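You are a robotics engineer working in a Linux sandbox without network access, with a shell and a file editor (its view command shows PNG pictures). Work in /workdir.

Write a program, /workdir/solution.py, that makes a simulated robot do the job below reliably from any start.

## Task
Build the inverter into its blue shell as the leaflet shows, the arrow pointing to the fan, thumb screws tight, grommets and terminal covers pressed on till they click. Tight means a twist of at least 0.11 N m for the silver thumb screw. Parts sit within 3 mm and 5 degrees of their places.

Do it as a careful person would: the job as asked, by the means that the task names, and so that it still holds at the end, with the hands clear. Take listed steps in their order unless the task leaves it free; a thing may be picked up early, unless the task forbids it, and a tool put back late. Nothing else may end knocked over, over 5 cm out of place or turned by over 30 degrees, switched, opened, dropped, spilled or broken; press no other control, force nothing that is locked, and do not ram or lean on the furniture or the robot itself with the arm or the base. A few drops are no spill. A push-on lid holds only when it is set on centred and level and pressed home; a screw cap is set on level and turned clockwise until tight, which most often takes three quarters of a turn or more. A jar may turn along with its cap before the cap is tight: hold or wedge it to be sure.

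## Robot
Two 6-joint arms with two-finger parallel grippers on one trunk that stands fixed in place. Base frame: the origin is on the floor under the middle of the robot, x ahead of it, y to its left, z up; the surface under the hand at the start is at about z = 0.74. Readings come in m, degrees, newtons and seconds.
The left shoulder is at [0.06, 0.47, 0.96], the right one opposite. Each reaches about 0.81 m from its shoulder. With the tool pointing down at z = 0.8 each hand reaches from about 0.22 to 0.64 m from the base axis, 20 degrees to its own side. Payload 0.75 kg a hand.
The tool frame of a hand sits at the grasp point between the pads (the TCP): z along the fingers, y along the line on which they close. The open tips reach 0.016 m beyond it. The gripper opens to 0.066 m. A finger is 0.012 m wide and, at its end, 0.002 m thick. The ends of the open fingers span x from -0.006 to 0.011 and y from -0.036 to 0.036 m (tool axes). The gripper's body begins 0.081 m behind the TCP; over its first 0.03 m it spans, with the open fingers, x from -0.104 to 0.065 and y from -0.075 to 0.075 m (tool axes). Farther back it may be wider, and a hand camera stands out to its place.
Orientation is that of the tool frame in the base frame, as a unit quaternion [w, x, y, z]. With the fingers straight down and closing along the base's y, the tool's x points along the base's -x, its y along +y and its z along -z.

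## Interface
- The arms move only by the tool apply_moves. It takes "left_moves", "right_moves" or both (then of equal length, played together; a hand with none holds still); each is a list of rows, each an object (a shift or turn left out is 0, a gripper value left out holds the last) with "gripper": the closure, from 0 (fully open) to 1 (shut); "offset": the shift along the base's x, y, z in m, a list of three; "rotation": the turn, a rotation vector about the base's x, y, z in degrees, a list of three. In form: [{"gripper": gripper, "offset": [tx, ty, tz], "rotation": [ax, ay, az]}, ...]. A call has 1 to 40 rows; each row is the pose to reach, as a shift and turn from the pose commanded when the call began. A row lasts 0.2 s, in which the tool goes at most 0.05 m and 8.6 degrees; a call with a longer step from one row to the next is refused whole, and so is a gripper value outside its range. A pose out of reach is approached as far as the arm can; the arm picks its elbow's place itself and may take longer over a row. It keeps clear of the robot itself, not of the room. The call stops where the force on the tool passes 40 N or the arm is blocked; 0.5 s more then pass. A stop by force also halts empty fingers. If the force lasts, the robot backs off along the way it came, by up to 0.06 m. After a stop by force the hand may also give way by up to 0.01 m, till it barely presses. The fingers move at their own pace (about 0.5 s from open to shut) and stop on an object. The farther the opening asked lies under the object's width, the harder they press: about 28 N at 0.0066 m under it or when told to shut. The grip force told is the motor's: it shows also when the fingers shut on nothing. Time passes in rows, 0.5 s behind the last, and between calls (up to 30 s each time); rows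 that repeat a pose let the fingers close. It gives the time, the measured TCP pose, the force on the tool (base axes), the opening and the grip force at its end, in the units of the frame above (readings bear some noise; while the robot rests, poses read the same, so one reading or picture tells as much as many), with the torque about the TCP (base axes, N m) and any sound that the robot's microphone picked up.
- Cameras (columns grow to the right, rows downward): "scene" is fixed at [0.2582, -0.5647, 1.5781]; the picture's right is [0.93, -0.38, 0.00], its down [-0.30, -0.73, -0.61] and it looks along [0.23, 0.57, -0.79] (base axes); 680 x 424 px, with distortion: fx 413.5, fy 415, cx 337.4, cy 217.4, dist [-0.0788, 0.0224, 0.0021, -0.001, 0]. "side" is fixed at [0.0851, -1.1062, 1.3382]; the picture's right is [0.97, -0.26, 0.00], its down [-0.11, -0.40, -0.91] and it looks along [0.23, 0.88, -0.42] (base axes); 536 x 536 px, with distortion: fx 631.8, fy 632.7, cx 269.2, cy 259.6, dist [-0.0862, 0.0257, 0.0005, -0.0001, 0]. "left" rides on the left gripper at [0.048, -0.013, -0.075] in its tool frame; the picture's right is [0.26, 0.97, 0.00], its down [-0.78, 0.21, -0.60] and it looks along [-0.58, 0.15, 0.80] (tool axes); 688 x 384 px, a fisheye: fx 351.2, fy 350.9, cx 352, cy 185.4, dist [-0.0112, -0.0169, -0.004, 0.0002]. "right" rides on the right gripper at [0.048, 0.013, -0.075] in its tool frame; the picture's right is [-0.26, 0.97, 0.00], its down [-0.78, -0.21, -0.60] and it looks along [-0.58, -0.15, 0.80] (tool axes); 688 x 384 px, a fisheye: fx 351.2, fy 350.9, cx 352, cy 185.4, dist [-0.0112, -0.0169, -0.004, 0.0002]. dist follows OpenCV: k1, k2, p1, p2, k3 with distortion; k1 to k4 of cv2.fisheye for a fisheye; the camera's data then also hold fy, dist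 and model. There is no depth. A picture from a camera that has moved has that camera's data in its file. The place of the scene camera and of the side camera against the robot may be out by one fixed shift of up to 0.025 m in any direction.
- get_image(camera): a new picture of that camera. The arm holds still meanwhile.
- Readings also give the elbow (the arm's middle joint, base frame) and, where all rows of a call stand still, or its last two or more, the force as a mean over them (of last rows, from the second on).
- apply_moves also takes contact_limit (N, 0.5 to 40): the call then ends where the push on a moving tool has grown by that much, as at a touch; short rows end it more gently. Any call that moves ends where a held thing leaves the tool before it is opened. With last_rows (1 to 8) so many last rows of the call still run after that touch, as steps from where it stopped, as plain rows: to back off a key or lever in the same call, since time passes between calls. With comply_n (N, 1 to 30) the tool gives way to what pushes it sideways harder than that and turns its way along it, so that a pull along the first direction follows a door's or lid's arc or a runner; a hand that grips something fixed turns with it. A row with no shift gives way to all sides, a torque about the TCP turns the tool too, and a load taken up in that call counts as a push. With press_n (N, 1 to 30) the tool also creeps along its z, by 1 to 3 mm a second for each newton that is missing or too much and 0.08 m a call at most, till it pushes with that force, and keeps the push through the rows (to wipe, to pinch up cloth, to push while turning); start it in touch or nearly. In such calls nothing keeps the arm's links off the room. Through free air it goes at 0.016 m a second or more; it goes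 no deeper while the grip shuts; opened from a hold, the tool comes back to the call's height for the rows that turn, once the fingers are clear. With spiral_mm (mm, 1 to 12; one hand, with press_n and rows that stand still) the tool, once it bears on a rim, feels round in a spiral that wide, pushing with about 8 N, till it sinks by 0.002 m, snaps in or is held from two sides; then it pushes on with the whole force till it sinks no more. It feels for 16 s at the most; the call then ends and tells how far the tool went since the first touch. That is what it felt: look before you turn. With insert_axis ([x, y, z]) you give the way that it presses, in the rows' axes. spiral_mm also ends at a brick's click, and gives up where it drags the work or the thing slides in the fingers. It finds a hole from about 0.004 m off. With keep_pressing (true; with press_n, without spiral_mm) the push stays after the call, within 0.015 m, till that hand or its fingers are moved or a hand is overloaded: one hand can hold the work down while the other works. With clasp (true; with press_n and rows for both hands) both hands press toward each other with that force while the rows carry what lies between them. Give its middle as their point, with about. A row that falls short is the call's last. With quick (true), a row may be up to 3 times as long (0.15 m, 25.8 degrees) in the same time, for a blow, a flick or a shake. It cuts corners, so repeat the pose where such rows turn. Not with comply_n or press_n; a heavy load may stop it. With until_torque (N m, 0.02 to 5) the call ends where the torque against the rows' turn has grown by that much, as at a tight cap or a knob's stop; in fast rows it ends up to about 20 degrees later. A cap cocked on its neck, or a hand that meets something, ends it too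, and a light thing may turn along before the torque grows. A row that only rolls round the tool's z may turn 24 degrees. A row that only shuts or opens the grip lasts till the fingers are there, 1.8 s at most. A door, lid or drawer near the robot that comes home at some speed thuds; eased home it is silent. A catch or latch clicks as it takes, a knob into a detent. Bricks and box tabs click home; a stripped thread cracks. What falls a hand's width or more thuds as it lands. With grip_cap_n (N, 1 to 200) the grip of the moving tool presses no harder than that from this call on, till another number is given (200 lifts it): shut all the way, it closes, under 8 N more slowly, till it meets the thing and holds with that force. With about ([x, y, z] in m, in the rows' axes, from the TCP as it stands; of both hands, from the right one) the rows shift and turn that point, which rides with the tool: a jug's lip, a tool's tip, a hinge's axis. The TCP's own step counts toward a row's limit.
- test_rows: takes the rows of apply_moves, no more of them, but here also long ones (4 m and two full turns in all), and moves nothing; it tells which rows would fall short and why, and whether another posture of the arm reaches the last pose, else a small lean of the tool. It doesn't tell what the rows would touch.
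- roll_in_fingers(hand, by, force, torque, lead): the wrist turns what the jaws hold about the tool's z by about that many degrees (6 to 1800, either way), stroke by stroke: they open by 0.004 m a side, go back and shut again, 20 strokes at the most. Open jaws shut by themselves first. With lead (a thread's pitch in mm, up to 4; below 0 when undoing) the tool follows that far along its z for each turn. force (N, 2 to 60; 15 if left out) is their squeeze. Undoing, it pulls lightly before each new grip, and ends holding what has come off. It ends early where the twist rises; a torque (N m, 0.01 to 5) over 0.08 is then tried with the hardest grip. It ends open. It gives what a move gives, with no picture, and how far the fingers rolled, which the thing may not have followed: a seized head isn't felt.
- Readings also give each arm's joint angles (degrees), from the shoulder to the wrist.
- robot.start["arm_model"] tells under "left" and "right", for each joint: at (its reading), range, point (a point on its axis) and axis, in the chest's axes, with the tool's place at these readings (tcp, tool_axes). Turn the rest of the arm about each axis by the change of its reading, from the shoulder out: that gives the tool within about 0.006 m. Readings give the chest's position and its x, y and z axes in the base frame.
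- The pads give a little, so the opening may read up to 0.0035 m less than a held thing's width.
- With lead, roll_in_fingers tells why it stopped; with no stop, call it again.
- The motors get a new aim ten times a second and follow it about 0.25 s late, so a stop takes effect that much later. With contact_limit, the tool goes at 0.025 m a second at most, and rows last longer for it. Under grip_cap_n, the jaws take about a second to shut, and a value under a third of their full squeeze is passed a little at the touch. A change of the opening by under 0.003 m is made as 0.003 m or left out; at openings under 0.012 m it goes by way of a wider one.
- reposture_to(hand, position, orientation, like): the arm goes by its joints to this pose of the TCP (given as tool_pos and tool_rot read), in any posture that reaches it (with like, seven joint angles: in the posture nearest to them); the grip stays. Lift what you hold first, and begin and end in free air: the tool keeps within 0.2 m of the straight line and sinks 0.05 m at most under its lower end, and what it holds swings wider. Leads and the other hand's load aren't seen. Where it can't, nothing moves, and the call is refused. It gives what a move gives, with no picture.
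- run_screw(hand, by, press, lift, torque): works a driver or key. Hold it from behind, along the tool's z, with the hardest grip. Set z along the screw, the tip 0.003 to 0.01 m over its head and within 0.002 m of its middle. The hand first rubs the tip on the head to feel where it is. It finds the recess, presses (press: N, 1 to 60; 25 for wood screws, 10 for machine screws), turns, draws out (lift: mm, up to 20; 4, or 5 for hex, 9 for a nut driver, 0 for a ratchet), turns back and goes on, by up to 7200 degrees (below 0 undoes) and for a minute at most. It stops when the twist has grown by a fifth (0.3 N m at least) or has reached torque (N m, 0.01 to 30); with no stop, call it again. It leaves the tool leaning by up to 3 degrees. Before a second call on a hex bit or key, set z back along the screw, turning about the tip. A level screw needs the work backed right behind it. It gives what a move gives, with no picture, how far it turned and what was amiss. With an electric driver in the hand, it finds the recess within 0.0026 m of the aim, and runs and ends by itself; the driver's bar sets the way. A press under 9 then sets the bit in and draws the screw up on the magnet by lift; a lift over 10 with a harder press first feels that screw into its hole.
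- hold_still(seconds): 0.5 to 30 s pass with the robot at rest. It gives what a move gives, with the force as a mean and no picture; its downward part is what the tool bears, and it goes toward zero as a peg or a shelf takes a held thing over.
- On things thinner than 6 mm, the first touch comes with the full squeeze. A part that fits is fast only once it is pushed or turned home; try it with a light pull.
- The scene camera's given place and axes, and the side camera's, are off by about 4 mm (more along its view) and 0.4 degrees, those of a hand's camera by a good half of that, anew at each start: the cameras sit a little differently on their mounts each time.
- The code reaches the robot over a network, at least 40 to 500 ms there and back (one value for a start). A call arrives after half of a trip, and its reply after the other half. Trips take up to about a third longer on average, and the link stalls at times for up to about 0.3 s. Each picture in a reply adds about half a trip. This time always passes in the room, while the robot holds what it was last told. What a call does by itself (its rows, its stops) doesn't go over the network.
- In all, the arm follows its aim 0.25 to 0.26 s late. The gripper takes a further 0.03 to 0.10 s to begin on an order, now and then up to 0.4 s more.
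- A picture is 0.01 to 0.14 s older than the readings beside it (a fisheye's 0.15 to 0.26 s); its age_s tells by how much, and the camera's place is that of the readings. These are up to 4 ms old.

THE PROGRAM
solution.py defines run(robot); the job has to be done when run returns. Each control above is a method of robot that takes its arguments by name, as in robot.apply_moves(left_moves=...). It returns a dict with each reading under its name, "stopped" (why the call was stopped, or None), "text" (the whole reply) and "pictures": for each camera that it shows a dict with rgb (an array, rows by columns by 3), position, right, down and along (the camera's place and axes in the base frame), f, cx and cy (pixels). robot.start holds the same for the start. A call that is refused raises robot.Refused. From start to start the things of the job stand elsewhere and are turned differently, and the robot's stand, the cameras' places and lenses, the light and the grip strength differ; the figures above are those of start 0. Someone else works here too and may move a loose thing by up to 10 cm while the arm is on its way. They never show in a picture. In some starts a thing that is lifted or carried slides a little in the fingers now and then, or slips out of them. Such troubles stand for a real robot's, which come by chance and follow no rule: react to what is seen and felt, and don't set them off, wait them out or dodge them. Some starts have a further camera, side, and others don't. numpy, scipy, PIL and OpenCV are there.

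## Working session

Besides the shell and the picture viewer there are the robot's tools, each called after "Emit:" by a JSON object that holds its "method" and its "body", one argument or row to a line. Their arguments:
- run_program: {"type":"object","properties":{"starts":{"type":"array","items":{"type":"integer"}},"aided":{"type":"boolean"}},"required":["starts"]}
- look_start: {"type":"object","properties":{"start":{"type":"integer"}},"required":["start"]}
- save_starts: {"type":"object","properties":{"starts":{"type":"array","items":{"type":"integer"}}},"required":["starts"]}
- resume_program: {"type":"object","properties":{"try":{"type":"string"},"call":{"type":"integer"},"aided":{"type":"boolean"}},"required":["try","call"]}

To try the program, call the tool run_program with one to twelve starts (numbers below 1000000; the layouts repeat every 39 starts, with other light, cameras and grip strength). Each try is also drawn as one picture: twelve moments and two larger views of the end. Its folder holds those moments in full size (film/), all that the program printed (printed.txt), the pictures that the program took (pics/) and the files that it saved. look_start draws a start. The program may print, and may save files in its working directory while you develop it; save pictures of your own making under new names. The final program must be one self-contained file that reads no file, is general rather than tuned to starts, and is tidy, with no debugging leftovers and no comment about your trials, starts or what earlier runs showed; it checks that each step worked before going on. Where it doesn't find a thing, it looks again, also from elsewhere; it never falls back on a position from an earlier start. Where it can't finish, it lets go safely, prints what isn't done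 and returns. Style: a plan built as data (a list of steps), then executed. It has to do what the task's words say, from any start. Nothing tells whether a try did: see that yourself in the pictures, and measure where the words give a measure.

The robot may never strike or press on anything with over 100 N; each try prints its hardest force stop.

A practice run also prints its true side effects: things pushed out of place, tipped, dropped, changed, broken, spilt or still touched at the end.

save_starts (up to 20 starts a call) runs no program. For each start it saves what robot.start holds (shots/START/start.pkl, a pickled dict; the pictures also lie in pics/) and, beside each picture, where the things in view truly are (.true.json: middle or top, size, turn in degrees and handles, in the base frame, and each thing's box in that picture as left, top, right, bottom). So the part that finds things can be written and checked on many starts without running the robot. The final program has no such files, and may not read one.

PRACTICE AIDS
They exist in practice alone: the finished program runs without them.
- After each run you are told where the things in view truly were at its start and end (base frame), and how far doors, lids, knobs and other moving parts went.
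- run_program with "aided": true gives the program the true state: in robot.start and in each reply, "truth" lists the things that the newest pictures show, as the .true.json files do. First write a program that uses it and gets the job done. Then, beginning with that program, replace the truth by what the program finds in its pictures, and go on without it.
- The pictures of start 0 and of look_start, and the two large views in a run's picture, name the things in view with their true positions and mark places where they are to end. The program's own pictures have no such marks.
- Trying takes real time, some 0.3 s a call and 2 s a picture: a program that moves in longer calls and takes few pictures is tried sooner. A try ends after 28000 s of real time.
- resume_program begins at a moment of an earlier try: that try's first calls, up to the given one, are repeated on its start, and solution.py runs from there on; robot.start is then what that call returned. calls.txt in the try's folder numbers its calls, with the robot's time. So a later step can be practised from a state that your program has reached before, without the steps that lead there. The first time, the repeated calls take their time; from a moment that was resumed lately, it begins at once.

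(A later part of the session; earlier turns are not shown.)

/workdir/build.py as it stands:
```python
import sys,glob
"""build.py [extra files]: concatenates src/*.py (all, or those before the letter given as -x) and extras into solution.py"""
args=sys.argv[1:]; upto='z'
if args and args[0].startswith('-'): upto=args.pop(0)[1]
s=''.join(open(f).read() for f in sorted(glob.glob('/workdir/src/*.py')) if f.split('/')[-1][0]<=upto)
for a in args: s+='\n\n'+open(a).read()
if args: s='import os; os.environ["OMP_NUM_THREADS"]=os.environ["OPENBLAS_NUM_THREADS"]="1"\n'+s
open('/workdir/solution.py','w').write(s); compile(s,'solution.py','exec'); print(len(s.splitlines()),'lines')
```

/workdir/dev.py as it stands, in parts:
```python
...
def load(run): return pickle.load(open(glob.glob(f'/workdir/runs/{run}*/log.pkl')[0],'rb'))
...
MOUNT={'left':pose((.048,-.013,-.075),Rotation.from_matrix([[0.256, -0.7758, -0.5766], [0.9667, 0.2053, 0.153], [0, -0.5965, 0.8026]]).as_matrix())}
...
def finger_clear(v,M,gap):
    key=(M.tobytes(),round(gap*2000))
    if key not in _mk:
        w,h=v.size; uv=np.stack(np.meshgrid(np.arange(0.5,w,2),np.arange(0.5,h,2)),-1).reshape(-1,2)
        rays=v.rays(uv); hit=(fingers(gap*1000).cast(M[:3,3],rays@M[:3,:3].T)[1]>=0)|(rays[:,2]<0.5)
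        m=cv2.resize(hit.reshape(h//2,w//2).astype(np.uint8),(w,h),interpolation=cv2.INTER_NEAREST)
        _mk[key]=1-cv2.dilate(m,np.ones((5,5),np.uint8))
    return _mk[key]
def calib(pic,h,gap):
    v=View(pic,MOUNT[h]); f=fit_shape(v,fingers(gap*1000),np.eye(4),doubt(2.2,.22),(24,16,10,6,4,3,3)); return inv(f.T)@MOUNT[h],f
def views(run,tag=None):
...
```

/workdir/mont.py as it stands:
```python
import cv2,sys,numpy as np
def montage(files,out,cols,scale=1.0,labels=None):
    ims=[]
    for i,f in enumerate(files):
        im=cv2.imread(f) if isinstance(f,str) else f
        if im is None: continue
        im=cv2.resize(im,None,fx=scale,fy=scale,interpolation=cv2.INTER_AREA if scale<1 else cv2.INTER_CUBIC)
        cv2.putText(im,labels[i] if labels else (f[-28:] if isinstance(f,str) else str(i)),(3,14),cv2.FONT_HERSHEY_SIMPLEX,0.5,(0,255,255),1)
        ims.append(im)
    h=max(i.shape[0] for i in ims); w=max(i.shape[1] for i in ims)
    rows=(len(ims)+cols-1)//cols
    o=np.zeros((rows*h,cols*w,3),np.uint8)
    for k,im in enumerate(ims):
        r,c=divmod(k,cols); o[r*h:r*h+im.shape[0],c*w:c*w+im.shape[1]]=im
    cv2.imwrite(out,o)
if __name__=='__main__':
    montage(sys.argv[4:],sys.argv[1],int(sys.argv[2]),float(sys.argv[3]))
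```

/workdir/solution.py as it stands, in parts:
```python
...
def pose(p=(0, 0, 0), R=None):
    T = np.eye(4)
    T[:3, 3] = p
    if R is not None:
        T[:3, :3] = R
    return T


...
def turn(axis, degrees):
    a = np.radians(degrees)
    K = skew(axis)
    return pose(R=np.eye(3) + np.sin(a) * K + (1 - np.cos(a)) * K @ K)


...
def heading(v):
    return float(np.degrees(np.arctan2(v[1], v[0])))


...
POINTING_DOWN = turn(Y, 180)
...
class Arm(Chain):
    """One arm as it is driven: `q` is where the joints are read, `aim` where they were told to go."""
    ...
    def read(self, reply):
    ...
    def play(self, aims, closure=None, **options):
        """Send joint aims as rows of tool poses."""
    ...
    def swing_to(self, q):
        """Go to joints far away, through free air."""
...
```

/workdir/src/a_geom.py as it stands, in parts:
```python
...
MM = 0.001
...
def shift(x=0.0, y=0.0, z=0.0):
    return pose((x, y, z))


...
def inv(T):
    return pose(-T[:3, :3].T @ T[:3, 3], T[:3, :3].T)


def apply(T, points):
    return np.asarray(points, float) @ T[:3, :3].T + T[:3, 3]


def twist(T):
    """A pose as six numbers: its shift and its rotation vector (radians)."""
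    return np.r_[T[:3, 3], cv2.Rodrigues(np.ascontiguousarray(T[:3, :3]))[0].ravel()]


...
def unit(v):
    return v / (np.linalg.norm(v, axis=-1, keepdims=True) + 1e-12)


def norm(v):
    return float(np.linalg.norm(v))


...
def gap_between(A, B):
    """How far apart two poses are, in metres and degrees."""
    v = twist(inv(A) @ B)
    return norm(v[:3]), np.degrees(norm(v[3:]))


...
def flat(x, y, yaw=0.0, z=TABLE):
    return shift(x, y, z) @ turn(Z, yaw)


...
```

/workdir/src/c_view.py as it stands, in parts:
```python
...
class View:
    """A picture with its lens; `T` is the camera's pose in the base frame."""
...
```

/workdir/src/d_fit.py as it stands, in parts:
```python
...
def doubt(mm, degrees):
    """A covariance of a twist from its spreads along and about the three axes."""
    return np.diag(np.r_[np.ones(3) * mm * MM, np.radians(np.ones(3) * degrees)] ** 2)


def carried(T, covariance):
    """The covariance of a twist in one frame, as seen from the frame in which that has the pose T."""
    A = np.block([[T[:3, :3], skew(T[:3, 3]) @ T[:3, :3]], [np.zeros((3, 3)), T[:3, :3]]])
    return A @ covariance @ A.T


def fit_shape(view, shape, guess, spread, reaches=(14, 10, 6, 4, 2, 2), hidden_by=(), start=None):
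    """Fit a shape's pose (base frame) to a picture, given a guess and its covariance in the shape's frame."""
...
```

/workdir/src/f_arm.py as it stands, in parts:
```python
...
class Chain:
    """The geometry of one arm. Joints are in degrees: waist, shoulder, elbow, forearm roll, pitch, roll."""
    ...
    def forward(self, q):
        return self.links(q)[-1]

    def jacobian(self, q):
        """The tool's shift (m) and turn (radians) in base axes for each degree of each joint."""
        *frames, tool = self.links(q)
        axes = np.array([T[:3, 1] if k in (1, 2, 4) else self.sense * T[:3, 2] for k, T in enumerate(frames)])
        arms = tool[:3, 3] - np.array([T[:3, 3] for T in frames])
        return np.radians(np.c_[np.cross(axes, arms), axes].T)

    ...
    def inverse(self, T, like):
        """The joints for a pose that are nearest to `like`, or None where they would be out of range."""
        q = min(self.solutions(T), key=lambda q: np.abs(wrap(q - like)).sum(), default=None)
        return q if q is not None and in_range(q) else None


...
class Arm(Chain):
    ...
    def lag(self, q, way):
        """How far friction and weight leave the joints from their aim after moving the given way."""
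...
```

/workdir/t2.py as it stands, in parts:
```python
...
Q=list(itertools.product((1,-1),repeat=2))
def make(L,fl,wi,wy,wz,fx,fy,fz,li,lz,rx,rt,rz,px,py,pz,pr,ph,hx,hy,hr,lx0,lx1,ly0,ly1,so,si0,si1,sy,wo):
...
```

```bash
cd /workdir; cat > t6.py <<'E'
from dev import *
L=load('008_start15'); 
F=[l for l in L if l['h']=='left' and l['tag'] in('swing','fine','still')]
print('k | d aim | d q | q-aim')
for a,b in list(zip(F,F[1:]))[:45]:
    print(b.get('k','s'),*['%5.2f %5.2f %5.2f |'%(x,y,z) for x,y,z in zip(b['aim']-a['aim'],b['q']-a['q'],b['q']-b['aim'])])
E
python t6.py
```

```text
k | d aim | d q | q-aim
1 -0.70 -0.47  0.06 | -3.15  0.11  3.43 |  2.62  0.80 -0.73 | -0.48 -0.18  0.33 | -1.15 -0.69  0.67 | -2.70 -2.50  0.12 |
1  0.00 -0.02  0.04 |  0.00 -0.03  3.40 |  0.00  0.02 -0.71 |  0.00  0.01  0.34 |  0.00  0.02  0.68 |  0.00 -0.04  0.09 |
1  0.38  0.05 -0.30 |  0.00 -0.04  3.36 |  0.00  0.09 -0.62 |  0.00 -0.13  0.21 |  0.00 -0.00  0.68 |  0.54  0.10 -0.35 |
s  0.00  0.05 -0.25 |  0.00 -0.06  3.30 |  0.00  0.08 -0.54 |  0.00 -0.03  0.18 |  0.00 -0.01  0.67 |  0.00 -0.07 -0.42 |
2  0.53  0.57 -0.20 |  0.00 -0.24  3.06 | -2.56 -1.33  0.68 |  0.00 -0.05  0.13 |  2.12  1.29 -0.15 |  2.75  2.75 -0.42 |
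2  0.00  0.08 -0.12 |  0.00 -0.15  2.91 |  0.00 -0.21  0.47 |  0.00 -0.12  0.00 | -0.64 -0.11  0.38 |  0.00  0.23 -0.19 |
2  0.00  0.09 -0.02 |  2.78  0.33  0.46 |  0.96  0.31 -0.17 |  0.00 -0.09 -0.09 |  0.00 -0.23  0.15 |  0.00  0.23  0.04 |
5  0.00 -0.02 -0.05 |  1.11  0.92  0.27 | -2.92 -1.84  0.90 |  0.39  0.33 -0.15 |  1.48  0.95 -0.38 | -0.97 -0.51  0.49 |
5  0.00  0.04 -0.01 |  0.00  0.18  0.45 |  0.00 -0.34  0.57 |  0.00 -0.00 -0.15 |  0.00  0.16 -0.22 |  0.00  0.03  0.53 |
5  0.00 -0.04 -0.05 |  0.00  0.10  0.55 |  0.96  0.55  0.16 |  0.00  0.08 -0.08 |  0.00  0.20 -0.02 |  0.00 -0.39  0.14 |
1 -0.65 -0.50  0.10 | -4.00 -1.31  3.24 |  3.44  2.97 -0.32 |  0.00  0.04 -0.03 | -2.73 -2.30  0.41 |  0.00 -0.05  0.09 |
1  0.00 -0.04  0.06 |  0.00 -0.17  3.07 |  0.00  0.18 -0.14 | -0.47 -0.04  0.41 |  0.00 -0.07  0.34 |  0.00 -0.16 -0.08 |
1  0.00 -0.01  0.05 |  0.00 -0.00  3.06 |  0.00 -0.08 -0.22 |  0.00 -0.29  0.12 |  0.00  0.13  0.47 |  0.49  0.52 -0.05 |
2  0.81  0.62 -0.14 |  3.10  0.50  0.46 | -1.60 -1.01  0.37 |  0.00 -0.18 -0.06 |  0.00 -0.10  0.37 |  1.25  1.16 -0.13 |
2  0.00  0.00 -0.14 |  0.00  0.03  0.49 |  0.96  0.34 -0.25 |  0.45  0.44 -0.07 |  0.00 -0.09  0.27 |  0.00  0.07 -0.07 |
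2  0.00  0.04 -0.10 |  0.00  0.19  0.68 |  0.00 -0.00 -0.26 | -0.58 -0.34  0.17 |  0.83  0.98  0.42 | -0.54 -0.24  0.23 |
s  0.00  0.01 -0.09 |  0.00  0.02  0.70 |  0.00  0.00 -0.25 |  0.00 -0.00  0.17 |  0.00  0.00  0.42 |  0.00  0.01  0.24 |
5 -0.79 -0.54  0.16 |  0.93  0.64  0.40 | -3.30 -2.46  0.58 |  0.71  0.49 -0.04 |  1.40  1.21  0.23 | -3.34 -3.47  0.12 |
5  0.00 -0.01  0.16 |  0.00  0.28  0.68 |  0.96  0.23 -0.15 | -0.58 -0.29  0.25 | -0.64 -0.50  0.38 |  0.54  0.35 -0.07 |
5  0.00  0.02  0.18 | -2.68 -0.39  2.96 |  0.00  0.23  0.09 |  0.00 -0.27 -0.02 |  0.00 -0.10  0.28 | -0.54 -0.02  0.45 |
1 -0.48 -0.43  0.23 | -0.49 -0.40  3.06 |  0.83  0.73 -0.02 |  0.72  0.49 -0.26 | -0.33 -0.29  0.32 |  2.82  1.96 -0.41 |
1  0.00 -0.24 -0.02 |  0.00 -0.07  2.98 | -0.96 -0.15  0.80 |  0.00  0.42  0.16 |  0.00 -0.08  0.24 |  0.00  0.06 -0.35 |
1  0.38  0.13 -0.27 |  0.00 -0.10  2.89 |  0.00 -0.06  0.73 | -0.58 -0.49  0.26 |  0.00 -0.15  0.09 |  0.00  0.32 -0.03 |
2  0.47  0.54 -0.20 | -1.56 -1.28  3.17 |  4.01  2.89 -0.38 |  0.00 -0.26 -0.01 | -1.45 -1.06  0.48 |  1.18  1.07 -0.14 |
2  0.00  0.14 -0.07 |  0.00 -0.16  3.01 |  0.00  0.23 -0.15 |  0.44  0.07 -0.37 |  0.00 -0.12  0.36 |  0.00  0.21  0.07 |
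2  0.00  0.01 -0.06 |  0.00 -0.06  2.94 |  0.00  0.04 -0.12 |  0.00  0.35 -0.02 |  0.00  0.02  0.38 | -0.54 -0.51  0.10 |
5 -0.62 -0.37  0.19 |  3.59  0.90  0.26 | -2.92 -2.09  0.71 | -0.51 -0.42  0.07 |  1.66  1.21 -0.07 | -3.47 -3.40  0.18 |
5  0.00 -0.02  0.17 |  0.00  0.31  0.57 |  0.00 -0.42  0.28 |  0.58  0.34 -0.18 | -0.64 -0.41  0.16 |  0.00 -0.06  0.12 |
5  0.00  0.02  0.19 | -2.66 -0.24  2.99 |  0.96  0.66 -0.02 |  0.00  0.11 -0.07 |  0.64  0.77  0.29 |  0.54  0.28 -0.14 |
s  0.00 -0.02  0.17 |  0.00 -0.08  2.92 |  0.00  0.08  0.06 |  0.00  0.00 -0.06 |  0.00 -0.01  0.28 |  0.00 -0.02 -0.16 |
1  1.02  0.74 -0.11 |  0.00 -0.07  2.85 |  0.92  0.91  0.05 | -0.78 -0.78 -0.06 | -1.23 -1.27  0.24 |  4.15  4.13 -0.18 |
1  0.00  0.03 -0.08 |  0.00 -0.19  2.66 | -0.96 -0.09  0.92 |  0.58  0.55 -0.10 |  0.00 -0.21  0.03 |  0.00  0.02 -0.16 |
1  0.00  0.01 -0.07 |  0.00 -0.02  2.63 |  0.00 -0.37  0.55 | -0.58 -0.16  0.32 |  0.64  0.31 -0.30 |  0.00  0.07 -0.09 |
2 -1.09 -0.65  0.37 |  2.58  0.34  0.40 | -0.71 -0.62  0.64 |  0.80  0.33 -0.15 |  0.48  0.66 -0.11 | -2.14 -1.27  0.78 |
2  0.00 -0.11  0.25 |  0.00  0.13  0.53 |  0.00 -0.23  0.41 |  0.00  0.10 -0.04 | -0.64 -0.07  0.47 |  0.00 -0.16  0.62 |
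2  0.00 -0.03  0.22 |  0.00  0.03  0.56 |  0.96  0.53 -0.02 | -0.58 -0.34  0.20 |  0.00 -0.26  0.20 |  0.00 -0.40  0.21 |
5  0.00 -0.10  0.12 |  0.95  0.96  0.57 | -2.60 -2.36  0.22 |  0.00 -0.04  0.16 |  1.32  1.34  0.22 | -1.88 -1.99  0.10 |
5  0.46  0.21 -0.13 | -2.68 -0.09  3.15 |  0.96  0.42 -0.32 |  0.00 -0.30 -0.14 | -0.64 -0.33  0.53 |  0.54  0.33 -0.11 |
5  0.00  0.13 -0.01 |  0.00 -0.31  2.84 |  0.00  0.52  0.19 |  0.55  0.43 -0.27 |  0.00 -0.43  0.10 | -0.54 -0.31  0.12 |
1  0.34  0.32 -0.02 | -1.66 -1.43  3.07 |  2.84  2.48 -0.17 |  0.00 -0.05 -0.32 | -1.15 -0.86  0.39 |  0.79  0.85  0.19 |
1 -0.38 -0.00  0.35 |  0.00 -0.09  2.98 |  0.00  0.19  0.02 |  0.00  0.00 -0.32 |  0.00 -0.08  0.30 | -0.54 -0.00  0.72 |
1  0.00 -0.06  0.29 |  0.00 -0.06  2.92 | -0.96 -0.50  0.49 |  0.00  0.15 -0.17 |  0.00 -0.03  0.28 |  0.00 -0.17  0.56 |
s  0.00 -0.02  0.27 |  0.00 -0.04  2.87 |  0.00 -0.18  0.31 |  0.00 -0.04 -0.21 |  0.00  0.08  0.36 |  0.00 -0.00  0.55 |
2  0.00 -0.06  0.21 |  3.10  0.78  0.55 |  1.10  0.39 -0.41 |  0.00  0.03 -0.18 | -0.59 -0.29  0.66 |  3.34  3.01  0.23 |
2  0.00 -0.01  0.20 |  0.00  0.03  0.57 |  0.00  0.14 -0.26 | -0.68 -0.46  0.03 |  0.00 -0.22  0.45 | -0.54 -0.06  0.71 |
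```

```bash
cd /workdir; cat > t7.py <<'E'
from t2 import *
P=pickle.load(open('Pshell.pkl','rb')); sh=make(**P)
U=np.r_[[1000]*3,[57.3]*3]
for run,S in (('008_start8',flat(.46,.02,-90)),('008_start15',flat(.446,.021,-25))):
    L=load(run)
    for h in ('left','right'):
        d=glob.glob(f'/workdir/runs/{run}*/pics/000_{h}.png')[0]; p=json.load(open(d[:-3]+'json')); p['rgb']=cv2.imread(d)[:,:,::-1].copy(); M=calib(p,h,.066)[0]
        E=[];Q=[];W=[];prev=None;c=Chain(h);D=[]
        for i,l in enumerate(L):
            if l['tag']!='pic' or l['h']!=h: continue
            v=View(l['pic']); tool=v.T@inv(MOUNT[h]); v.T=tool@M; v.clear=finger_clear(v,M,.066)
            f=fit_shape(v,sh,S,carried(inv(S)@tool,doubt(5,3)),(40,30,20,14,10,6,4,2,2) if prev is None else (10,6,4,2,2,2),start=prev); prev=f.T
            e=twist(inv(tool)@S@inv(f.T)@tool); E.append(e*U); q=c.inverse(tool,l['q']); J=c.jacobian(q); R=tool[:3,:3]
            Q.append(np.linalg.solve(J,np.r_[R@e[:3],R@e[3:]])); W.append(q-l['aim']); D.append((c.forward(l['q'])-tool)[:3,3]*1000)
        E=np.array(E);Q=np.array(Q);W=np.array(W)
        print(run,h,'cover',f.cover,'sd',E.std(0),'meas',np.sqrt(np.diag(carried(inv(tool)@f.T,f.spread)))*U,'\n joint sd',Q.std(0),'corr',np.array([np.corrcoef(Q[:,j],W[:,j])[0,1] for j in range(6)]),'reading-vs-pic sd',np.std(D,0))
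E
python t7.py
```

```text
008_start8 left cover 0.650231124807396 sd [0.37 0.34 0.47 0.18 0.18 0.11] meas [0.21 0.39 0.12 0.14 0.09 0.06] 
 joint sd [0.09 0.18 0.32 0.23 0.28 0.29] corr [-0.03  0.31  0.1  -0.01 -0.16 -0.03] reading-vs-pic sd [0.19 0.18 0.37]
008_start8 right cover 0.6865942028985508 sd [0.28 0.29 0.2  0.06 0.05 0.08] meas [0.25 0.44 0.15 0.15 0.11 0.09] 
 joint sd [0.04 0.07 0.15 0.08 0.11 0.11] corr [ 0.06 -0.09 -0.15 -0.31 -0.23 -0.09] reading-vs-pic sd [0.16 0.16 0.19]
008_start15 left cover 0.7765486725663717 sd [0.54 0.37 0.68 0.05 0.11 0.05] meas [0.4  0.29 0.13 0.12 0.15 0.06] 
 joint sd [0.05 0.1  0.15 0.07 0.12 0.07] corr [0.45 0.46 0.17 0.13 0.16 0.24] reading-vs-pic sd [0.19 0.2  0.18]
008_start15 right cover 0.6939655172413793 sd [0.32 0.26 0.41 0.06 0.05 0.04] meas [0.3  0.3  0.16 0.13 0.13 0.07] 
 joint sd [0.03 0.07 0.12 0.09 0.1  0.07] corr [ 0.26  0.28  0.09  0.08 -0.04  0.13] reading-vs-pic sd [0.17 0.12 0.25]
```

```bash
cd /workdir
cat > exp/jit.py <<'E'
import pickle
np.set_printoptions(linewidth=200,precision=2,suppress=True)
def orient(a,p,tilt,roll=0): return pose(p)@turn(Z,heading(np.array(p)-a.shoulder))@turn(Y,-tilt)@POINTING_DOWN@turn(Z,roll)
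def run(robot):
    rng=np.random.default_rng(1); A={h:Arm(robot,h) for h in ('left','right')}; log=[]
    like=np.array([30,0,90,0,80,0.])
    for a in A.values(): a.swing_to(a.inverse(orient(a,[.3,-.45*a.sense,1.0],0),like))
    def rec(a,tag,**k): log.append(dict(tag=tag,h=a.side,q=a.q.copy(),aim=a.aim.copy(),t=a.reply['time'],f=a.force,**k))
    a=A['left']; q0=a.inverse(orient(a,[.42,.08,.88],10,0),like); a.swing_to(q0); rec(a,'start')
    def line(d,n,tail=0,**k): a.play([a.aim+d*(i+1)/n for i in range(n)]+[a.aim+d]*tail,**k)
    e=np.eye(6)
    for i in range(10): line(0*e[0],2); rec(a,'zero')
    for i in range(10): line(.01*e[5],2); rec(a,'tiny')
    for i in range(10): line(1.5*e[5],1); rec(a,'roll1.5')
    for i in range(10): line(-.3*e[5],1); rec(a,'roll.3')
    for i in range(10): line(.1*e[0],1); rec(a,'waist.1')
    for i in range(10): line(-.5*e[0],1); rec(a,'waist.5')
    d=np.array([1,1,-1,1,-1,1.])
    for name,amp,n,tail,k in (('fast',1.5,1,0,{}),('fast+tail',1.5,1,5,{}),('slow',1.5,10,0,{}),('small',.3,1,0,{}),('smallslow',.3,4,0,{}),('cl',1.5,1,0,dict(contact_limit=35))):
        a.swing_to(q0-d*14); line(d*4,2); rec(a,'start')
        for i in range(12): line(d*amp,n,tail,**k); rec(a,name)
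        for i in range(4): a.read(robot.hold_still(seconds=.5)); rec(a,'rest '+name)
    pickle.dump(log,open('log.pkl','wb'))
E
python build.py exp/jit.py
```

```text
528 lines
```

Emit:
{"method": "run_program", "body": {
  "starts": [8,16]
}}

```text
start 8: the program ran to its end; ended at 219 s after 171 calls; force stops 0; side effects: none; picture: runs/009_start8/film.png
truly, at the start (base frame, m): blue lower shell middle [0.46, 0.02, 0.769], turned -90.0 degrees; pale green insulating liner middle [0.475, 0.295, 0.758], turned -90.0 degrees; tested circuit board middle [0.36, 0.331, 0.764], turned -172.0 degrees; pink thermal pad middle [0.56, 0.295, 0.758], turned -90.0 degrees; blue finned upper shell middle [0.325, -0.26, 0.761], turned -113.0 degrees; black fan end middle [0.52, -0.199, 0.771], turned 180.0 degrees; black outlet end middle [0.52, -0.27, 0.77], turned 0.0 degrees; black rubber grommet middle [0.272, -0.01, 0.749], turned -24.0 degrees; silver thumb screw middle [0.352, -0.08, 0.747], turned -71.0 degrees; black rubber grommet middle [0.454, 0.173, 0.749], turned 124.0 degrees; silver thumb screw middle [0.56, -0.021, 0.747], turned 27.0 degrees; black rubber grommet middle [0.243, 0.244, 0.749], turned 69.0 degrees; silver thumb screw middle [0.448, -0.35, 0.747], turned 26.0 degrees; black rubber grommet middle [0.345, 0.176, 0.749], turned -70.0 degrees; silver thumb screw middle [0.257, 0.167, 0.747], turned -178.0 degrees; black terminal cover middle [0.526, -0.131, 0.749], turned -79.0 degrees
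truly, at the end (base frame, m): blue lower shell middle [0.46, 0.02, 0.769], turned -90.0 degrees; pale green insulating liner middle [0.475, 0.295, 0.758], turned -90.0 degrees; tested circuit board middle [0.36, 0.331, 0.764], turned -172.0 degrees; pink thermal pad middle [0.56, 0.295, 0.758], turned -90.0 degrees; blue finned upper shell middle [0.325, -0.26, 0.761], turned -113.0 degrees; black fan end middle [0.52, -0.199, 0.771], turned 180.0 degrees; black outlet end middle [0.52, -0.27, 0.77], turned 0.0 degrees; black rubber grommet middle [0.272, -0.01, 0.749], turned -24.0 degrees; silver thumb screw middle [0.352, -0.08, 0.747], turned -71.0 degrees; black rubber grommet middle [0.454, 0.173, 0.749], turned 124.0 degrees; silver thumb screw middle [0.56, -0.021, 0.747], turned 27.0 degrees; black rubber grommet middle [0.243, 0.244, 0.749], turned 69.0 degrees; silver thumb screw middle [0.448, -0.35, 0.747], turned 26.0 degrees; black rubber grommet middle [0.345, 0.176, 0.749], turned -70.0 degrees; silver thumb screw middle [0.257, 0.167, 0.747], turned -178.0 degrees; black terminal cover middle [0.526, -0.131, 0.749], turned -79.0 degrees

start 16: the program ran to its end; ended at 203 s after 171 calls; force stops 0; side effects: none; picture: runs/009_start16/film.png
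truly, at the start (base frame, m): blue lower shell middle [0.41, -0.03, 0.769], turned -90.0 degrees; pale green insulating liner middle [0.425, 0.245, 0.758], turned -90.0 degrees; tested circuit board middle [0.275, 0.313, 0.764], turned -38.0 degrees; pink thermal pad middle [0.5, 0.247, 0.753], turned -90.0 degrees; blue finned upper shell middle [0.274, -0.387, 0.761], turned -72.0 degrees; black fan end middle [0.47, -0.248, 0.771], turned -180.0 degrees; black outlet end middle [0.47, -0.32, 0.77], turned 0.0 degrees; black rubber grommet middle [0.529, -0.078, 0.749], turned 137.0 degrees; silver thumb screw middle [0.51, -0.157, 0.747], turned -133.0 degrees; black rubber grommet middle [0.525, 0.09, 0.749], turned 57.0 degrees; silver thumb screw middle [0.568, -0.032, 0.747], turned -25.0 degrees; black rubber grommet middle [0.287, 0.136, 0.749], turned 109.0 degrees; silver thumb screw middle [0.349, -0.196, 0.747], turned 41.0 degrees; black rubber grommet middle [0.198, -0.155, 0.749], turned 80.0 degrees; silver thumb screw middle [0.299, 0.188, 0.747], turned -32.0 degrees; black terminal cover middle [0.384, -0.238, 0.749], turned 132.0 degrees
truly, at the end (base frame, m): blue lower shell middle [0.41, -0.03, 0.769], turned -90.0 degrees; pale green insulating liner middle [0.425, 0.245, 0.758], turned -90.0 degrees; tested circuit board middle [0.275, 0.313, 0.764], turned -38.0 degrees; pink thermal pad middle [0.5, 0.247, 0.753], turned -90.0 degrees; blue finned upper shell middle [0.274, -0.387, 0.761], turned -72.0 degrees; black fan end middle [0.47, -0.248, 0.771], turned -180.0 degrees; black outlet end middle [0.47, -0.32, 0.77], turned 0.0 degrees; black rubber grommet middle [0.529, -0.078, 0.749], turned 137.0 degrees; silver thumb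 screw middle [0.51, -0.157, 0.747], turned -133.0 degrees; black rubber grommet middle [0.525, 0.09, 0.749], turned 57.0 degrees; silver thumb screw middle [0.568, -0.032, 0.747], turned -25.0 degrees; black rubber grommet middle [0.287, 0.136, 0.749], turned 109.0 degrees; silver thumb screw middle [0.349, -0.196, 0.747], turned 41.0 degrees; black rubber grommet middle [0.198, -0.155, 0.749], turned 80.0 degrees; silver thumb screw middle [0.299, 0.188, 0.747], turned -32.0 degrees; black terminal cover middle [0.384, -0.238, 0.749], turned 132.0 degrees
```

```bash
cd /workdir; cat > t6.py <<'E'
from dev import *
for run in ('009_start8','009_start16'):
    L=load(run); c=Chain('left'); tags=list(dict.fromkeys(l['tag'] for l in L))
    for t in tags[1:]:
        P=[(a,b) for a,b in zip(L,L[1:]) if b['tag']==t]
        d=np.array([(b['q']-b['aim'])-(a['q']-a['aim']) for a,b in P]); lag=np.array([b['q']-b['aim']-Arm.lag(c,b['q'],np.array([1,1,-1,1,-1,1])) for a,b in P])
        p=np.array([(c.forward(b['q'])-c.forward(b['aim']+Arm.lag(c,b['q'],np.array([1,1,-1,1,-1,1]))))[:3,3]*1000 for a,b in P])
        print('%-14s'%t,'step rms',np.sqrt((d**2).mean(0)),'lag-model',lag.mean(0),'sd',lag.std(0),'pos sd',p.std(0),'dt %.1f'%np.mean([b['t']-a['t'] for a,b in P]))
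E
python t6.py
```

```text
zero           step rms [0.02 0.02 0.04 0.05 0.1  0.04] lag-model [ 0.1   0.15 -0.44  0.23  0.09  0.18] sd [0.04 0.06 0.09 0.06 0.02 0.05] pos sd [0.07 0.47 0.04] dt 1.1
tiny           step rms [0.03 0.03 0.04 0.05 0.04 0.05] lag-model [ 0.25  0.31 -0.53  0.12 -0.03  0.32] sd [0.03 0.06 0.04 0.04 0.04 0.03] pos sd [0.08 0.17 0.43] dt 1.1
roll1.5        step rms [0.01 0.03 0.04 0.06 0.07 0.36] lag-model [ 0.23  0.43 -0.63  0.32 -0.02 -0.18] sd [0.02 0.02 0.03 0.05 0.08 0.19] pos sd [0.19 0.12 0.14] dt 0.9
roll.3         step rms [0.02 0.03 0.05 0.06 0.07 0.23] lag-model [ 0.23  0.51 -0.58  0.3  -0.15  0.54] sd [0.02 0.03 0.03 0.04 0.05 0.22] pos sd [0.07 0.09 0.25] dt 0.9
waist.1        step rms [0.07 0.04 0.12 0.11 0.17 0.15] lag-model [ 0.03  0.59 -0.46  0.28 -0.27  0.44] sd [0.07 0.03 0.17 0.11 0.23 0.11] pos sd [0.48 0.45 0.89] dt 0.9
waist.5        step rms [0.17 0.03 0.06 0.17 0.17 0.15] lag-model [ 0.41  0.58 -0.41  0.26 -0.14  0.22] sd [0.07 0.02 0.04 0.11 0.04 0.13] pos sd [0.39 0.42 0.23] dt 0.9
fast           step rms [0.12 0.23 0.44 0.23 0.3  0.3 ] lag-model [ 0.12 -0.17  0.02 -0.02  0.2   0.3 ] sd [0.08 0.2  0.48 0.16 0.37 0.19] pos sd [0.91 0.89 0.91] dt 0.9
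rest fast      step rms [0.01 0.07 0.14 0.05 0.07 0.05] lag-model [ 0.15  0.08 -0.61  0.09  0.47  0.22] sd [0.   0.02 0.05 0.02 0.05 0.01] pos sd [0.08 0.22 0.16] dt 1.2
fast+tail      step rms [0.09 0.26 0.29 0.17 0.11 0.19] lag-model [ 0.05 -0.04 -0.02  0.2  -0.07  0.06] sd [0.11 0.23 0.27 0.11 0.12 0.17] pos sd [0.75 1.14 0.74] dt 1.9
rest fast+tail step rms [0.01 0.04 0.1  0.04 0.08 0.03] lag-model [-0.14  0.15 -0.39  0.23  0.13 -0.18] sd [0.01 0.04 0.09 0.02 0.04 0.02] pos sd [0.12 0.29 0.09] dt 1.2
slow           step rms [0.12 0.19 0.23 0.27 0.22 0.2 ] lag-model [ 0.03 -0.03 -0.15  0.1   0.09  0.11] sd [0.08 0.11 0.15 0.16 0.14 0.16] pos sd [0.48 0.53 0.58] dt 2.7
rest slow      step rms [0.01 0.05 0.11 0.03 0.1  0.02] lag-model [-0.05 -0.03 -0.18  0.08  0.23 -0.11] sd [0.01 0.02 0.04 0.02 0.05 0.01] pos sd [0.01 0.2  0.05] dt 1.2
small          step rms [0.11 0.2  0.26 0.18 0.18 0.18] lag-model [-0.03  0.01 -0.28  0.21  0.11 -0.07] sd [0.08 0.13 0.16 0.11 0.12 0.15] pos sd [0.55 0.55 0.78] dt 0.9
rest small     step rms [0.02 0.03 0.05 0.02 0.06 0.02] lag-model [ 0.04  0.11 -0.54  0.13  0.06  0.35] sd [0.02 0.03 0.03 0.01 0.04 0.02] pos sd [0.09 0.22 0.08] dt 1.2
smallslow      step rms [0.13 0.16 0.18 0.18 0.26 0.28] lag-model [ 0.08  0.05 -0.36  0.13  0.07  0.15] sd [0.06 0.15 0.15 0.1  0.14 0.18] pos sd [0.6  0.54 0.94] dt 1.5
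rest smallslow step rms [0.02 0.05 0.06 0.02 0.05 0.02] lag-model [ 0.16  0.1  -0.45  0.23 -0.07  0.19] sd [0.01 0.04 0.05 0.02 0.04 0.01] pos sd [0.25 0.22 0.08] dt 1.2
cl             step rms [0.12 0.34 0.51 0.14 0.5  0.28] lag-model [-0.02  0.03 -0.34  0.14  0.21  0.11] sd [0.13 0.26 0.37 0.15 0.32 0.26] pos sd [1.23 0.66 1.01] dt 1.6
rest cl        step rms [0.02 0.05 0.06 0.05 0.03 0.03] lag-model [ 0.11 -0.02 -0.12 -0.1  -0.13  0.33] sd [0.01 0.04 0.06 0.04 0.02 0.02] pos sd [0.04 0.26 0.07] dt 1.2
zero           step rms [0.02 0.04 0.07 0.03 0.06 0.03] lag-model [ 0.06  0.17 -0.26  0.47  0.03  0.19] sd [0.01 0.06 0.11 0.02 0.07 0.02] pos sd [0.47 0.48 0.12] dt 1.0
tiny           step rms [0.01 0.02 0.02 0.   0.01 0.04] lag-model [ 0.1   0.31 -0.46  0.44 -0.06  0.07] sd [0.01 0.02 0.02 0.   0.01 0.07] pos sd [0.11 0.09 0.1 ] dt 1.0
roll1.5        step rms [0.02 0.04 0.06 0.12 0.21 0.28] lag-model [ 0.13  0.43 -0.41  0.18 -0.33  0.08] sd [0.02 0.05 0.06 0.08 0.22 0.19] pos sd [0.57 0.39 0.55] dt 0.8
roll.3         step rms [0.02 0.03 0.05 0.08 0.21 0.23] lag-model [ 0.16  0.5  -0.43  0.27 -0.21  0.61] sd [0.02 0.03 0.07 0.11 0.3  0.24] pos sd [0.55 0.6  0.13] dt 0.8
waist.1        step rms [0.06 0.03 0.05 0.12 0.11 0.14] lag-model [-0.02  0.57 -0.5   0.38 -0.21  0.36] sd [0.08 0.03 0.03 0.14 0.12 0.21] pos sd [0.48 0.38 0.2 ] dt 0.8
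waist.5        step rms [0.1  0.03 0.08 0.11 0.24 0.14] lag-model [ 0.25  0.54 -0.35  0.34 -0.44  0.09] sd [0.06 0.03 0.11 0.09 0.23 0.12] pos sd [0.46 0.38 0.2 ] dt 0.8
fast           step rms [0.05 0.14 0.31 0.11 0.38 0.2 ] lag-model [ 0.1  -0.07  0.11  0.02  0.07  0.24] sd [0.06 0.11 0.21 0.13 0.25 0.2 ] pos sd [0.32 0.35 0.35] dt 0.8
rest fast      step rms [0.01 0.04 0.1  0.02 0.06 0.08] lag-model [ 0.1   0.03 -0.06  0.09  0.25 -0.01] sd [0.   0.04 0.12 0.   0.04 0.05] pos sd [0.2  0.34 0.24] dt 1.1
fast+tail      step rms [0.08 0.17 0.27 0.26 0.28 0.24] lag-model [ 0.06  0.03  0.02  0.17 -0.06  0.12] sd [0.06 0.1  0.17 0.17 0.18 0.21] pos sd [0.51 0.47 0.38] dt 1.8
rest fast+tail step rms [0.01 0.04 0.08 0.   0.03 0.06] lag-model [ 0.03  0.05 -0.02  0.42 -0.1  -0.19] sd [0.01 0.05 0.09 0.   0.03 0.06] pos sd [0.11 0.27 0.08] dt 1.1
slow           step rms [0.12 0.1  0.19 0.24 0.31 0.22] lag-model [ 0.06  0.   -0.03  0.12 -0.04  0.1 ] sd [0.08 0.08 0.13 0.15 0.19 0.15] pos sd [0.57 0.63 0.4 ] dt 2.6
rest slow      step rms [0.01 0.03 0.06 0.05 0.09 0.07] lag-model [ 0.03  0.07 -0.15  0.4  -0.1   0.04] sd [0.01 0.02 0.04 0.02 0.07 0.05] pos sd [0.04 0.16 0.11] dt 1.1
small          step rms [0.11 0.19 0.24 0.21 0.19 0.19] lag-model [ 0.09  0.07 -0.11  0.15 -0.02  0.07] sd [0.07 0.12 0.16 0.11 0.15 0.12] pos sd [0.54 0.47 0.44] dt 0.8
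rest small     step rms [0.01 0.03 0.07 0.1  0.07 0.02] lag-model [ 0.21  0.1  -0.18  0.28 -0.15  0.24] sd [0.   0.02 0.07 0.   0.04 0.01] pos sd [0.19 0.12 0.27] dt 1.1
smallslow      step rms [0.07 0.1  0.19 0.21 0.27 0.26] lag-model [ 0.13  0.11 -0.17  0.08 -0.1   0.24] sd [0.05 0.06 0.1  0.17 0.19 0.16] pos sd [0.68 0.48 0.5 ] dt 1.4
rest smallslow step rms [0.01 0.03 0.07 0.02 0.04 0.01] lag-model [ 0.12  0.21 -0.32  0.21  0.04  0.17] sd [0.01 0.02 0.06 0.01 0.02 0.01] pos sd [0.19 0.22 0.15] dt 1.1
cl             step rms [0.09 0.16 0.34 0.24 0.24 0.2 ] lag-model [ 0.05  0.04 -0.05  0.04  0.04  0.15] sd [0.05 0.1  0.2  0.16 0.19 0.15] pos sd [0.42 0.62 0.43] dt 1.5
rest cl        step rms [0.02 0.03 0.08 0.01 0.17 0.06] lag-model [ 0.09  0.19 -0.31 -0.07 -0.02  0.3 ] sd [0.01 0.02 0.03 0.   0.01 0.01] pos sd [0.04 0.15 0.08] dt 1.1
```

```bash
cd /workdir
cat > exp/views.py <<'E'
import pickle
np.set_printoptions(linewidth=200,precision=2,suppress=True)
def orient(a,p,tilt,roll=0): return pose(p)@turn(Z,heading(np.array(p)-a.shoulder))@turn(Y,-tilt)@POINTING_DOWN@turn(Z,roll)
HANDPTS=np.array([(x,y,z) for x in (-1,9) for y in (-36,36) for z in (16,)]+[(x,y,-40) for x in (-20,22) for y in (-55,55)]+[(x,y,-81) for x in (-30,30) for y in (-75,0,75)]+[(65,y,-72) for y in (-25,25)]+[(-104,y,-94) for y in (-25,25)])*MM
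def run(robot):
    T=robot.start['truth']; rng=np.random.default_rng(int(T[0]['centre'][0]*1e3)); A={h:Arm(robot,h) for h in ('left','right')}; log=[]
    like=np.array([30,0,90,0,80,0.])
    def park(a): a.swing_to(a.inverse(orient(a,[.3,-.45*a.sense,1.0],0),like))
    def rec(a,tag,**k): log.append(dict(tag=tag,h=a.side,q=a.q.copy(),aim=a.aim.copy(),r={x:y for x,y in a.reply.items() if x not in('pictures','truth')},**k))
    def line(a,q,step=.04):
        aim=q-a.lag(q,np.sign(q-a.q)); d=gap_between(a.forward(aim),a.forward(a.aim)); n=int(max(1,np.ceil(d[0]/step*1.1),np.ceil(d[1]/7)))
        a.play([a.aim+(aim-a.aim)*(i+1)/n for i in range(n)])
    def clear(P):
        if P[:,2].min()<.765 or (P[:,0]>.66+(P[:,2]-.76)*.3).any(): return False
        for t in T:
            if (( np.linalg.norm(P[:,:2]-t['centre'][:2],axis=1)<max(t['size'])/2+.05)&(P[:,2]<t['foot_top_z'][1]+.025)).any(): return False
        return True
    for a in A.values(): park(a)
    want={'lower':(5,.15,.3),'liner':(8,.12,.25),'board':(14,.12,.25),'pad':(5,.1,.18),'upper':(12,.12,.28),'fan':(12,.11,.2),'outlet':(12,.11,.2),'grommet':(3,.1,.15),'screw':(3,.1,.15),'cover':(6,.1,.15)}
    for h,a in A.items():
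        for t in T:
            key=[k for k in want if k in t['name']][0]; c0=np.array(t['centre'])
            if key!='lower' and (c0[1]>0)!=(h=='left'): continue
            n,d0,d1=want[key]; views=[]
            for trial in range(1500):
                c=c0+rng.uniform(-1,1,3)*[1,1,0]*max(t['size'])*.15
                R=(orient(a,c,rng.uniform(-25,45))@turn(X,rng.uniform(-35,35))@turn(Z,rng.uniform(-165,165)))[:3,:3]
                cam=np.array([.048,.013*a.sense,-.075]); al=R@unit(np.array([-.40,-.13*a.sense,.9]))
                P=pose(c-al*rng.uniform(d0,d1)-R@cam,R); q=a.inverse(P,like)
                if q is None or q[4]<15 or abs(q[3])>100 or not clear(apply(P,HANDPTS)): continue
                up=a.inverse(shift(z=max(.0,.89-P[2,3]))@P,q)
                if up is None: continue
                views.append((q,up))
                if len(views)==n: break
            for q,up in sorted(views,key=lambda v:v[0][5]):
                try: a.swing_to(up)
                except robot.Refused as e: print(e); continue
                low=norm(q-up)>.1
                if low: line(a,q)
                rec(a,key,pic=robot.get_image(camera=h)['pictures'][h],truth=t)
                if low: line(a,up)
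        park(a)
    a=A['right']; others=np.array([t['centre'] for t in T]); big=np.array([max(t['size']) for t in T])
    cands=[np.array([x,y,.8]) for x in np.arange(.44,.62,.02) for y in np.arange(-.46,.0,.02) if .42<np.hypot(x-.06,y+.47)<.56]
    spot=max(cands,key=lambda p:(np.linalg.norm(others[:,:2]-p[:2],axis=1)-big/2).min())
    def Q(z): return a.inverse(orient(a,[*spot[:2],z],0),like)
    a.swing_to(Q(.9)); a.play([a.aim]*3,1.0); line(a,Q(.77),.02); line(a,Q(.753),.005)
    base=a.aim+np.array([0,.6,.35,0,0,0]); a.play([base]*4); rec(a,'press')
    for j,amp in enumerate((.8,.4,.3,1.5,.5,4)):
        for s in (.5,1,0,-.5,-1,0):
            a.play([base+np.eye(6)[j]*amp*s]*6); rec(a,'press',j=j)
            if a.reply['stopped']: print(a.reply['stopped']); break
        if a.reply['stopped']: break
    line(a,Q(.85)); pickle.dump(log,open('log.pkl','wb')); pickle.dump(T,open('truth.pkl','wb'))
E
python build.py exp/views.py
```

```text
559 lines
```

Emit:
{"method": "run_program", "body": {
  "starts": [0,8,15],
  "aided": true
}}

```text
start 0: the program ran to its end; ended at 452 s after 350 calls; force stops 0; side effects: none; picture: runs/010_start0/film.png
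truly, at the start (base frame, m): blue lower shell middle [0.477, 0.053, 0.769], turned -45.0 degrees; pale green insulating liner middle [0.475, 0.295, 0.758], turned -90.0 degrees; tested circuit board middle [0.352, 0.29, 0.764], turned 5.0 degrees; pink thermal pad middle [0.56, 0.295, 0.758], turned -90.0 degrees; blue finned upper shell middle [0.344, -0.252, 0.761], turned -90.0 degrees; black fan end middle [0.52, -0.199, 0.771], turned 180.0 degrees; black outlet end middle [0.52, -0.27, 0.77], turned 0.0 degrees; black rubber grommet middle [0.395, 0.423, 0.749], turned 57.0 degrees; silver thumb screw middle [0.439, -0.211, 0.747], turned -124.0 degrees; black rubber grommet middle [0.27, -0.141, 0.749], turned 172.0 degrees; silver thumb screw middle [0.264, -0.187, 0.747], turned -174.0 degrees; black rubber grommet middle [0.273, 0.22, 0.749], turned 153.0 degrees; silver thumb screw middle [0.673, -0.188, 0.747], turned 66.0 degrees; black rubber grommet middle [0.309, 0.071, 0.754], turned 85.0 degrees; silver thumb screw middle [0.598, -0.126, 0.747], turned 60.0 degrees; black terminal cover middle [0.645, -0.267, 0.749], turned -41.0 degrees
truly, at the end (base frame, m): blue lower shell middle [0.477, 0.053, 0.769], turned -45.0 degrees; pale green insulating liner middle [0.475, 0.295, 0.758], turned -90.0 degrees; tested circuit board middle [0.352, 0.29, 0.764], turned 5.0 degrees; pink thermal pad middle [0.56, 0.295, 0.758], turned -90.0 degrees; blue finned upper shell middle [0.344, -0.252, 0.761], turned -90.0 degrees; black fan end middle [0.52, -0.199, 0.771], turned 180.0 degrees; black outlet end middle [0.52, -0.27, 0.77], turned 0.0 degrees; black rubber grommet middle [0.395, 0.423, 0.749], turned 57.0 degrees; silver thumb screw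 middle [0.439, -0.211, 0.747], turned -124.0 degrees; black rubber grommet middle [0.27, -0.141, 0.749], turned 172.0 degrees; silver thumb screw middle [0.264, -0.187, 0.747], turned -174.0 degrees; black rubber grommet middle [0.273, 0.22, 0.749], turned 153.0 degrees; silver thumb screw middle [0.673, -0.188, 0.747], turned 66.0 degrees; black rubber grommet middle [0.309, 0.071, 0.754], turned 85.0 degrees; silver thumb screw middle [0.598, -0.126, 0.747], turned 60.0 degrees; black terminal cover middle [0.645, -0.267, 0.749], turned -41.0 degrees

start 8: the program ran to its end; ended at 452 s after 362 calls; force stops 0; side effects: none; picture: runs/010_start8/film.png
truly, at the start (base frame, m): blue lower shell middle [0.46, 0.02, 0.769], turned -90.0 degrees; pale green insulating liner middle [0.475, 0.295, 0.758], turned -90.0 degrees; tested circuit board middle [0.36, 0.331, 0.764], turned -172.0 degrees; pink thermal pad middle [0.56, 0.295, 0.758], turned -90.0 degrees; blue finned upper shell middle [0.325, -0.26, 0.761], turned -113.0 degrees; black fan end middle [0.52, -0.199, 0.771], turned 180.0 degrees; black outlet end middle [0.52, -0.27, 0.77], turned 0.0 degrees; black rubber grommet middle [0.272, -0.01, 0.749], turned -24.0 degrees; silver thumb screw middle [0.352, -0.08, 0.747], turned -71.0 degrees; black rubber grommet middle [0.454, 0.173, 0.749], turned 124.0 degrees; silver thumb screw middle [0.56, -0.021, 0.747], turned 27.0 degrees; black rubber grommet middle [0.243, 0.244, 0.749], turned 69.0 degrees; silver thumb screw middle [0.448, -0.35, 0.747], turned 26.0 degrees; black rubber grommet middle [0.345, 0.176, 0.749], turned -70.0 degrees; silver thumb screw middle [0.257, 0.167, 0.747], turned -178.0 degrees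; black terminal cover middle [0.526, -0.131, 0.749], turned -79.0 degrees
truly, at the end (base frame, m): blue lower shell middle [0.46, 0.02, 0.769], turned -90.0 degrees; pale green insulating liner middle [0.475, 0.295, 0.758], turned -90.0 degrees; tested circuit board middle [0.36, 0.331, 0.764], turned -172.0 degrees; pink thermal pad middle [0.56, 0.295, 0.758], turned -90.0 degrees; blue finned upper shell middle [0.325, -0.26, 0.761], turned -113.0 degrees; black fan end middle [0.52, -0.199, 0.771], turned 180.0 degrees; black outlet end middle [0.52, -0.27, 0.77], turned 0.0 degrees; black rubber grommet middle [0.272, -0.01, 0.749], turned -24.0 degrees; silver thumb screw middle [0.352, -0.08, 0.747], turned -71.0 degrees; black rubber grommet middle [0.454, 0.173, 0.749], turned 124.0 degrees; silver thumb screw middle [0.56, -0.021, 0.747], turned 27.0 degrees; black rubber grommet middle [0.243, 0.244, 0.749], turned 69.0 degrees; silver thumb screw middle [0.448, -0.35, 0.747], turned 26.0 degrees; black rubber grommet middle [0.345, 0.176, 0.749], turned -70.0 degrees; silver thumb screw middle [0.257, 0.167, 0.747], turned -178.0 degrees; black terminal cover middle [0.526, -0.131, 0.749], turned -79.0 degrees

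start 15: the program ran to its end; ended at 424 s after 382 calls; force stops 0; side effects: none; picture: runs/010_start15/film.png
truly, at the start (base frame, m): blue lower shell middle [0.446, 0.021, 0.769], turned -25.0 degrees; pale green insulating liner middle [0.425, 0.245, 0.758], turned -90.0 degrees; tested circuit board middle [0.298, 0.286, 0.764], turned -30.0 degrees; pink thermal pad middle [0.495, 0.244, 0.751], turned -87.0 degrees; blue finned upper shell middle [0.292, -0.337, 0.761], turned -89.0 degrees; black fan end middle [0.47, -0.249, 0.771], turned 180.0 degrees; black outlet end middle [0.47, -0.32, 0.77], turned 0.0 degrees; black rubber grommet middle [0.26, 0.137, 0.749], turned -95.0 degrees; silver thumb screw middle [0.44, -0.13, 0.747], turned -149.0 degrees; black rubber grommet middle [0.509, 0.163, 0.749], turned 0.0 degrees; silver thumb screw middle [0.31, -0.173, 0.747], turned 19.0 degrees; black rubber grommet middle [0.232, -0.007, 0.749], turned -72.0 degrees; silver thumb screw middle [0.333, -0.122, 0.747], turned 154.0 degrees; black rubber grommet middle [0.499, -0.168, 0.749], turned -122.0 degrees; silver thumb screw middle [0.202, -0.091, 0.747], turned 177.0 degrees; black terminal cover middle [0.556, -0.233, 0.749], turned -91.0 degrees
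truly, at the end (base frame, m): blue lower shell middle [0.446, 0.021, 0.769], turned -25.0 degrees; pale green insulating liner middle [0.425, 0.245, 0.758], turned -90.0 degrees; tested circuit board middle [0.298, 0.286, 0.764], turned -30.0 degrees; pink thermal pad middle [0.495, 0.244, 0.751], turned -87.0 degrees; blue finned upper shell middle [0.292, -0.337, 0.761], turned -89.0 degrees; black fan end middle [0.47, -0.249, 0.771], turned 180.0 degrees; black outlet end middle [0.47, -0.32, 0.77], turned 0.0 degrees; black rubber grommet middle [0.26, 0.137, 0.749], turned -95.0 degrees; silver thumb screw middle [0.44, -0.13, 0.747], turned -149.0 degrees; black rubber grommet middle [0.509, 0.163, 0.749], turned 0.0 degrees; silver thumb screw middle [0.31, -0.173, 0.747], turned 19.0 degrees; black rubber grommet middle [0.232, -0.007, 0.749], turned -72.0 degrees; silver thumb screw middle [0.333, -0.122, 0.747], turned 154.0 degrees; black rubber grommet middle [0.499, -0.168, 0.749], turned -122.0 degrees; silver thumb screw middle [0.202, -0.091, 0.747], turned 177.0 degrees; black terminal cover middle [0.556, -0.233, 0.749], turned -91.0 degrees
```

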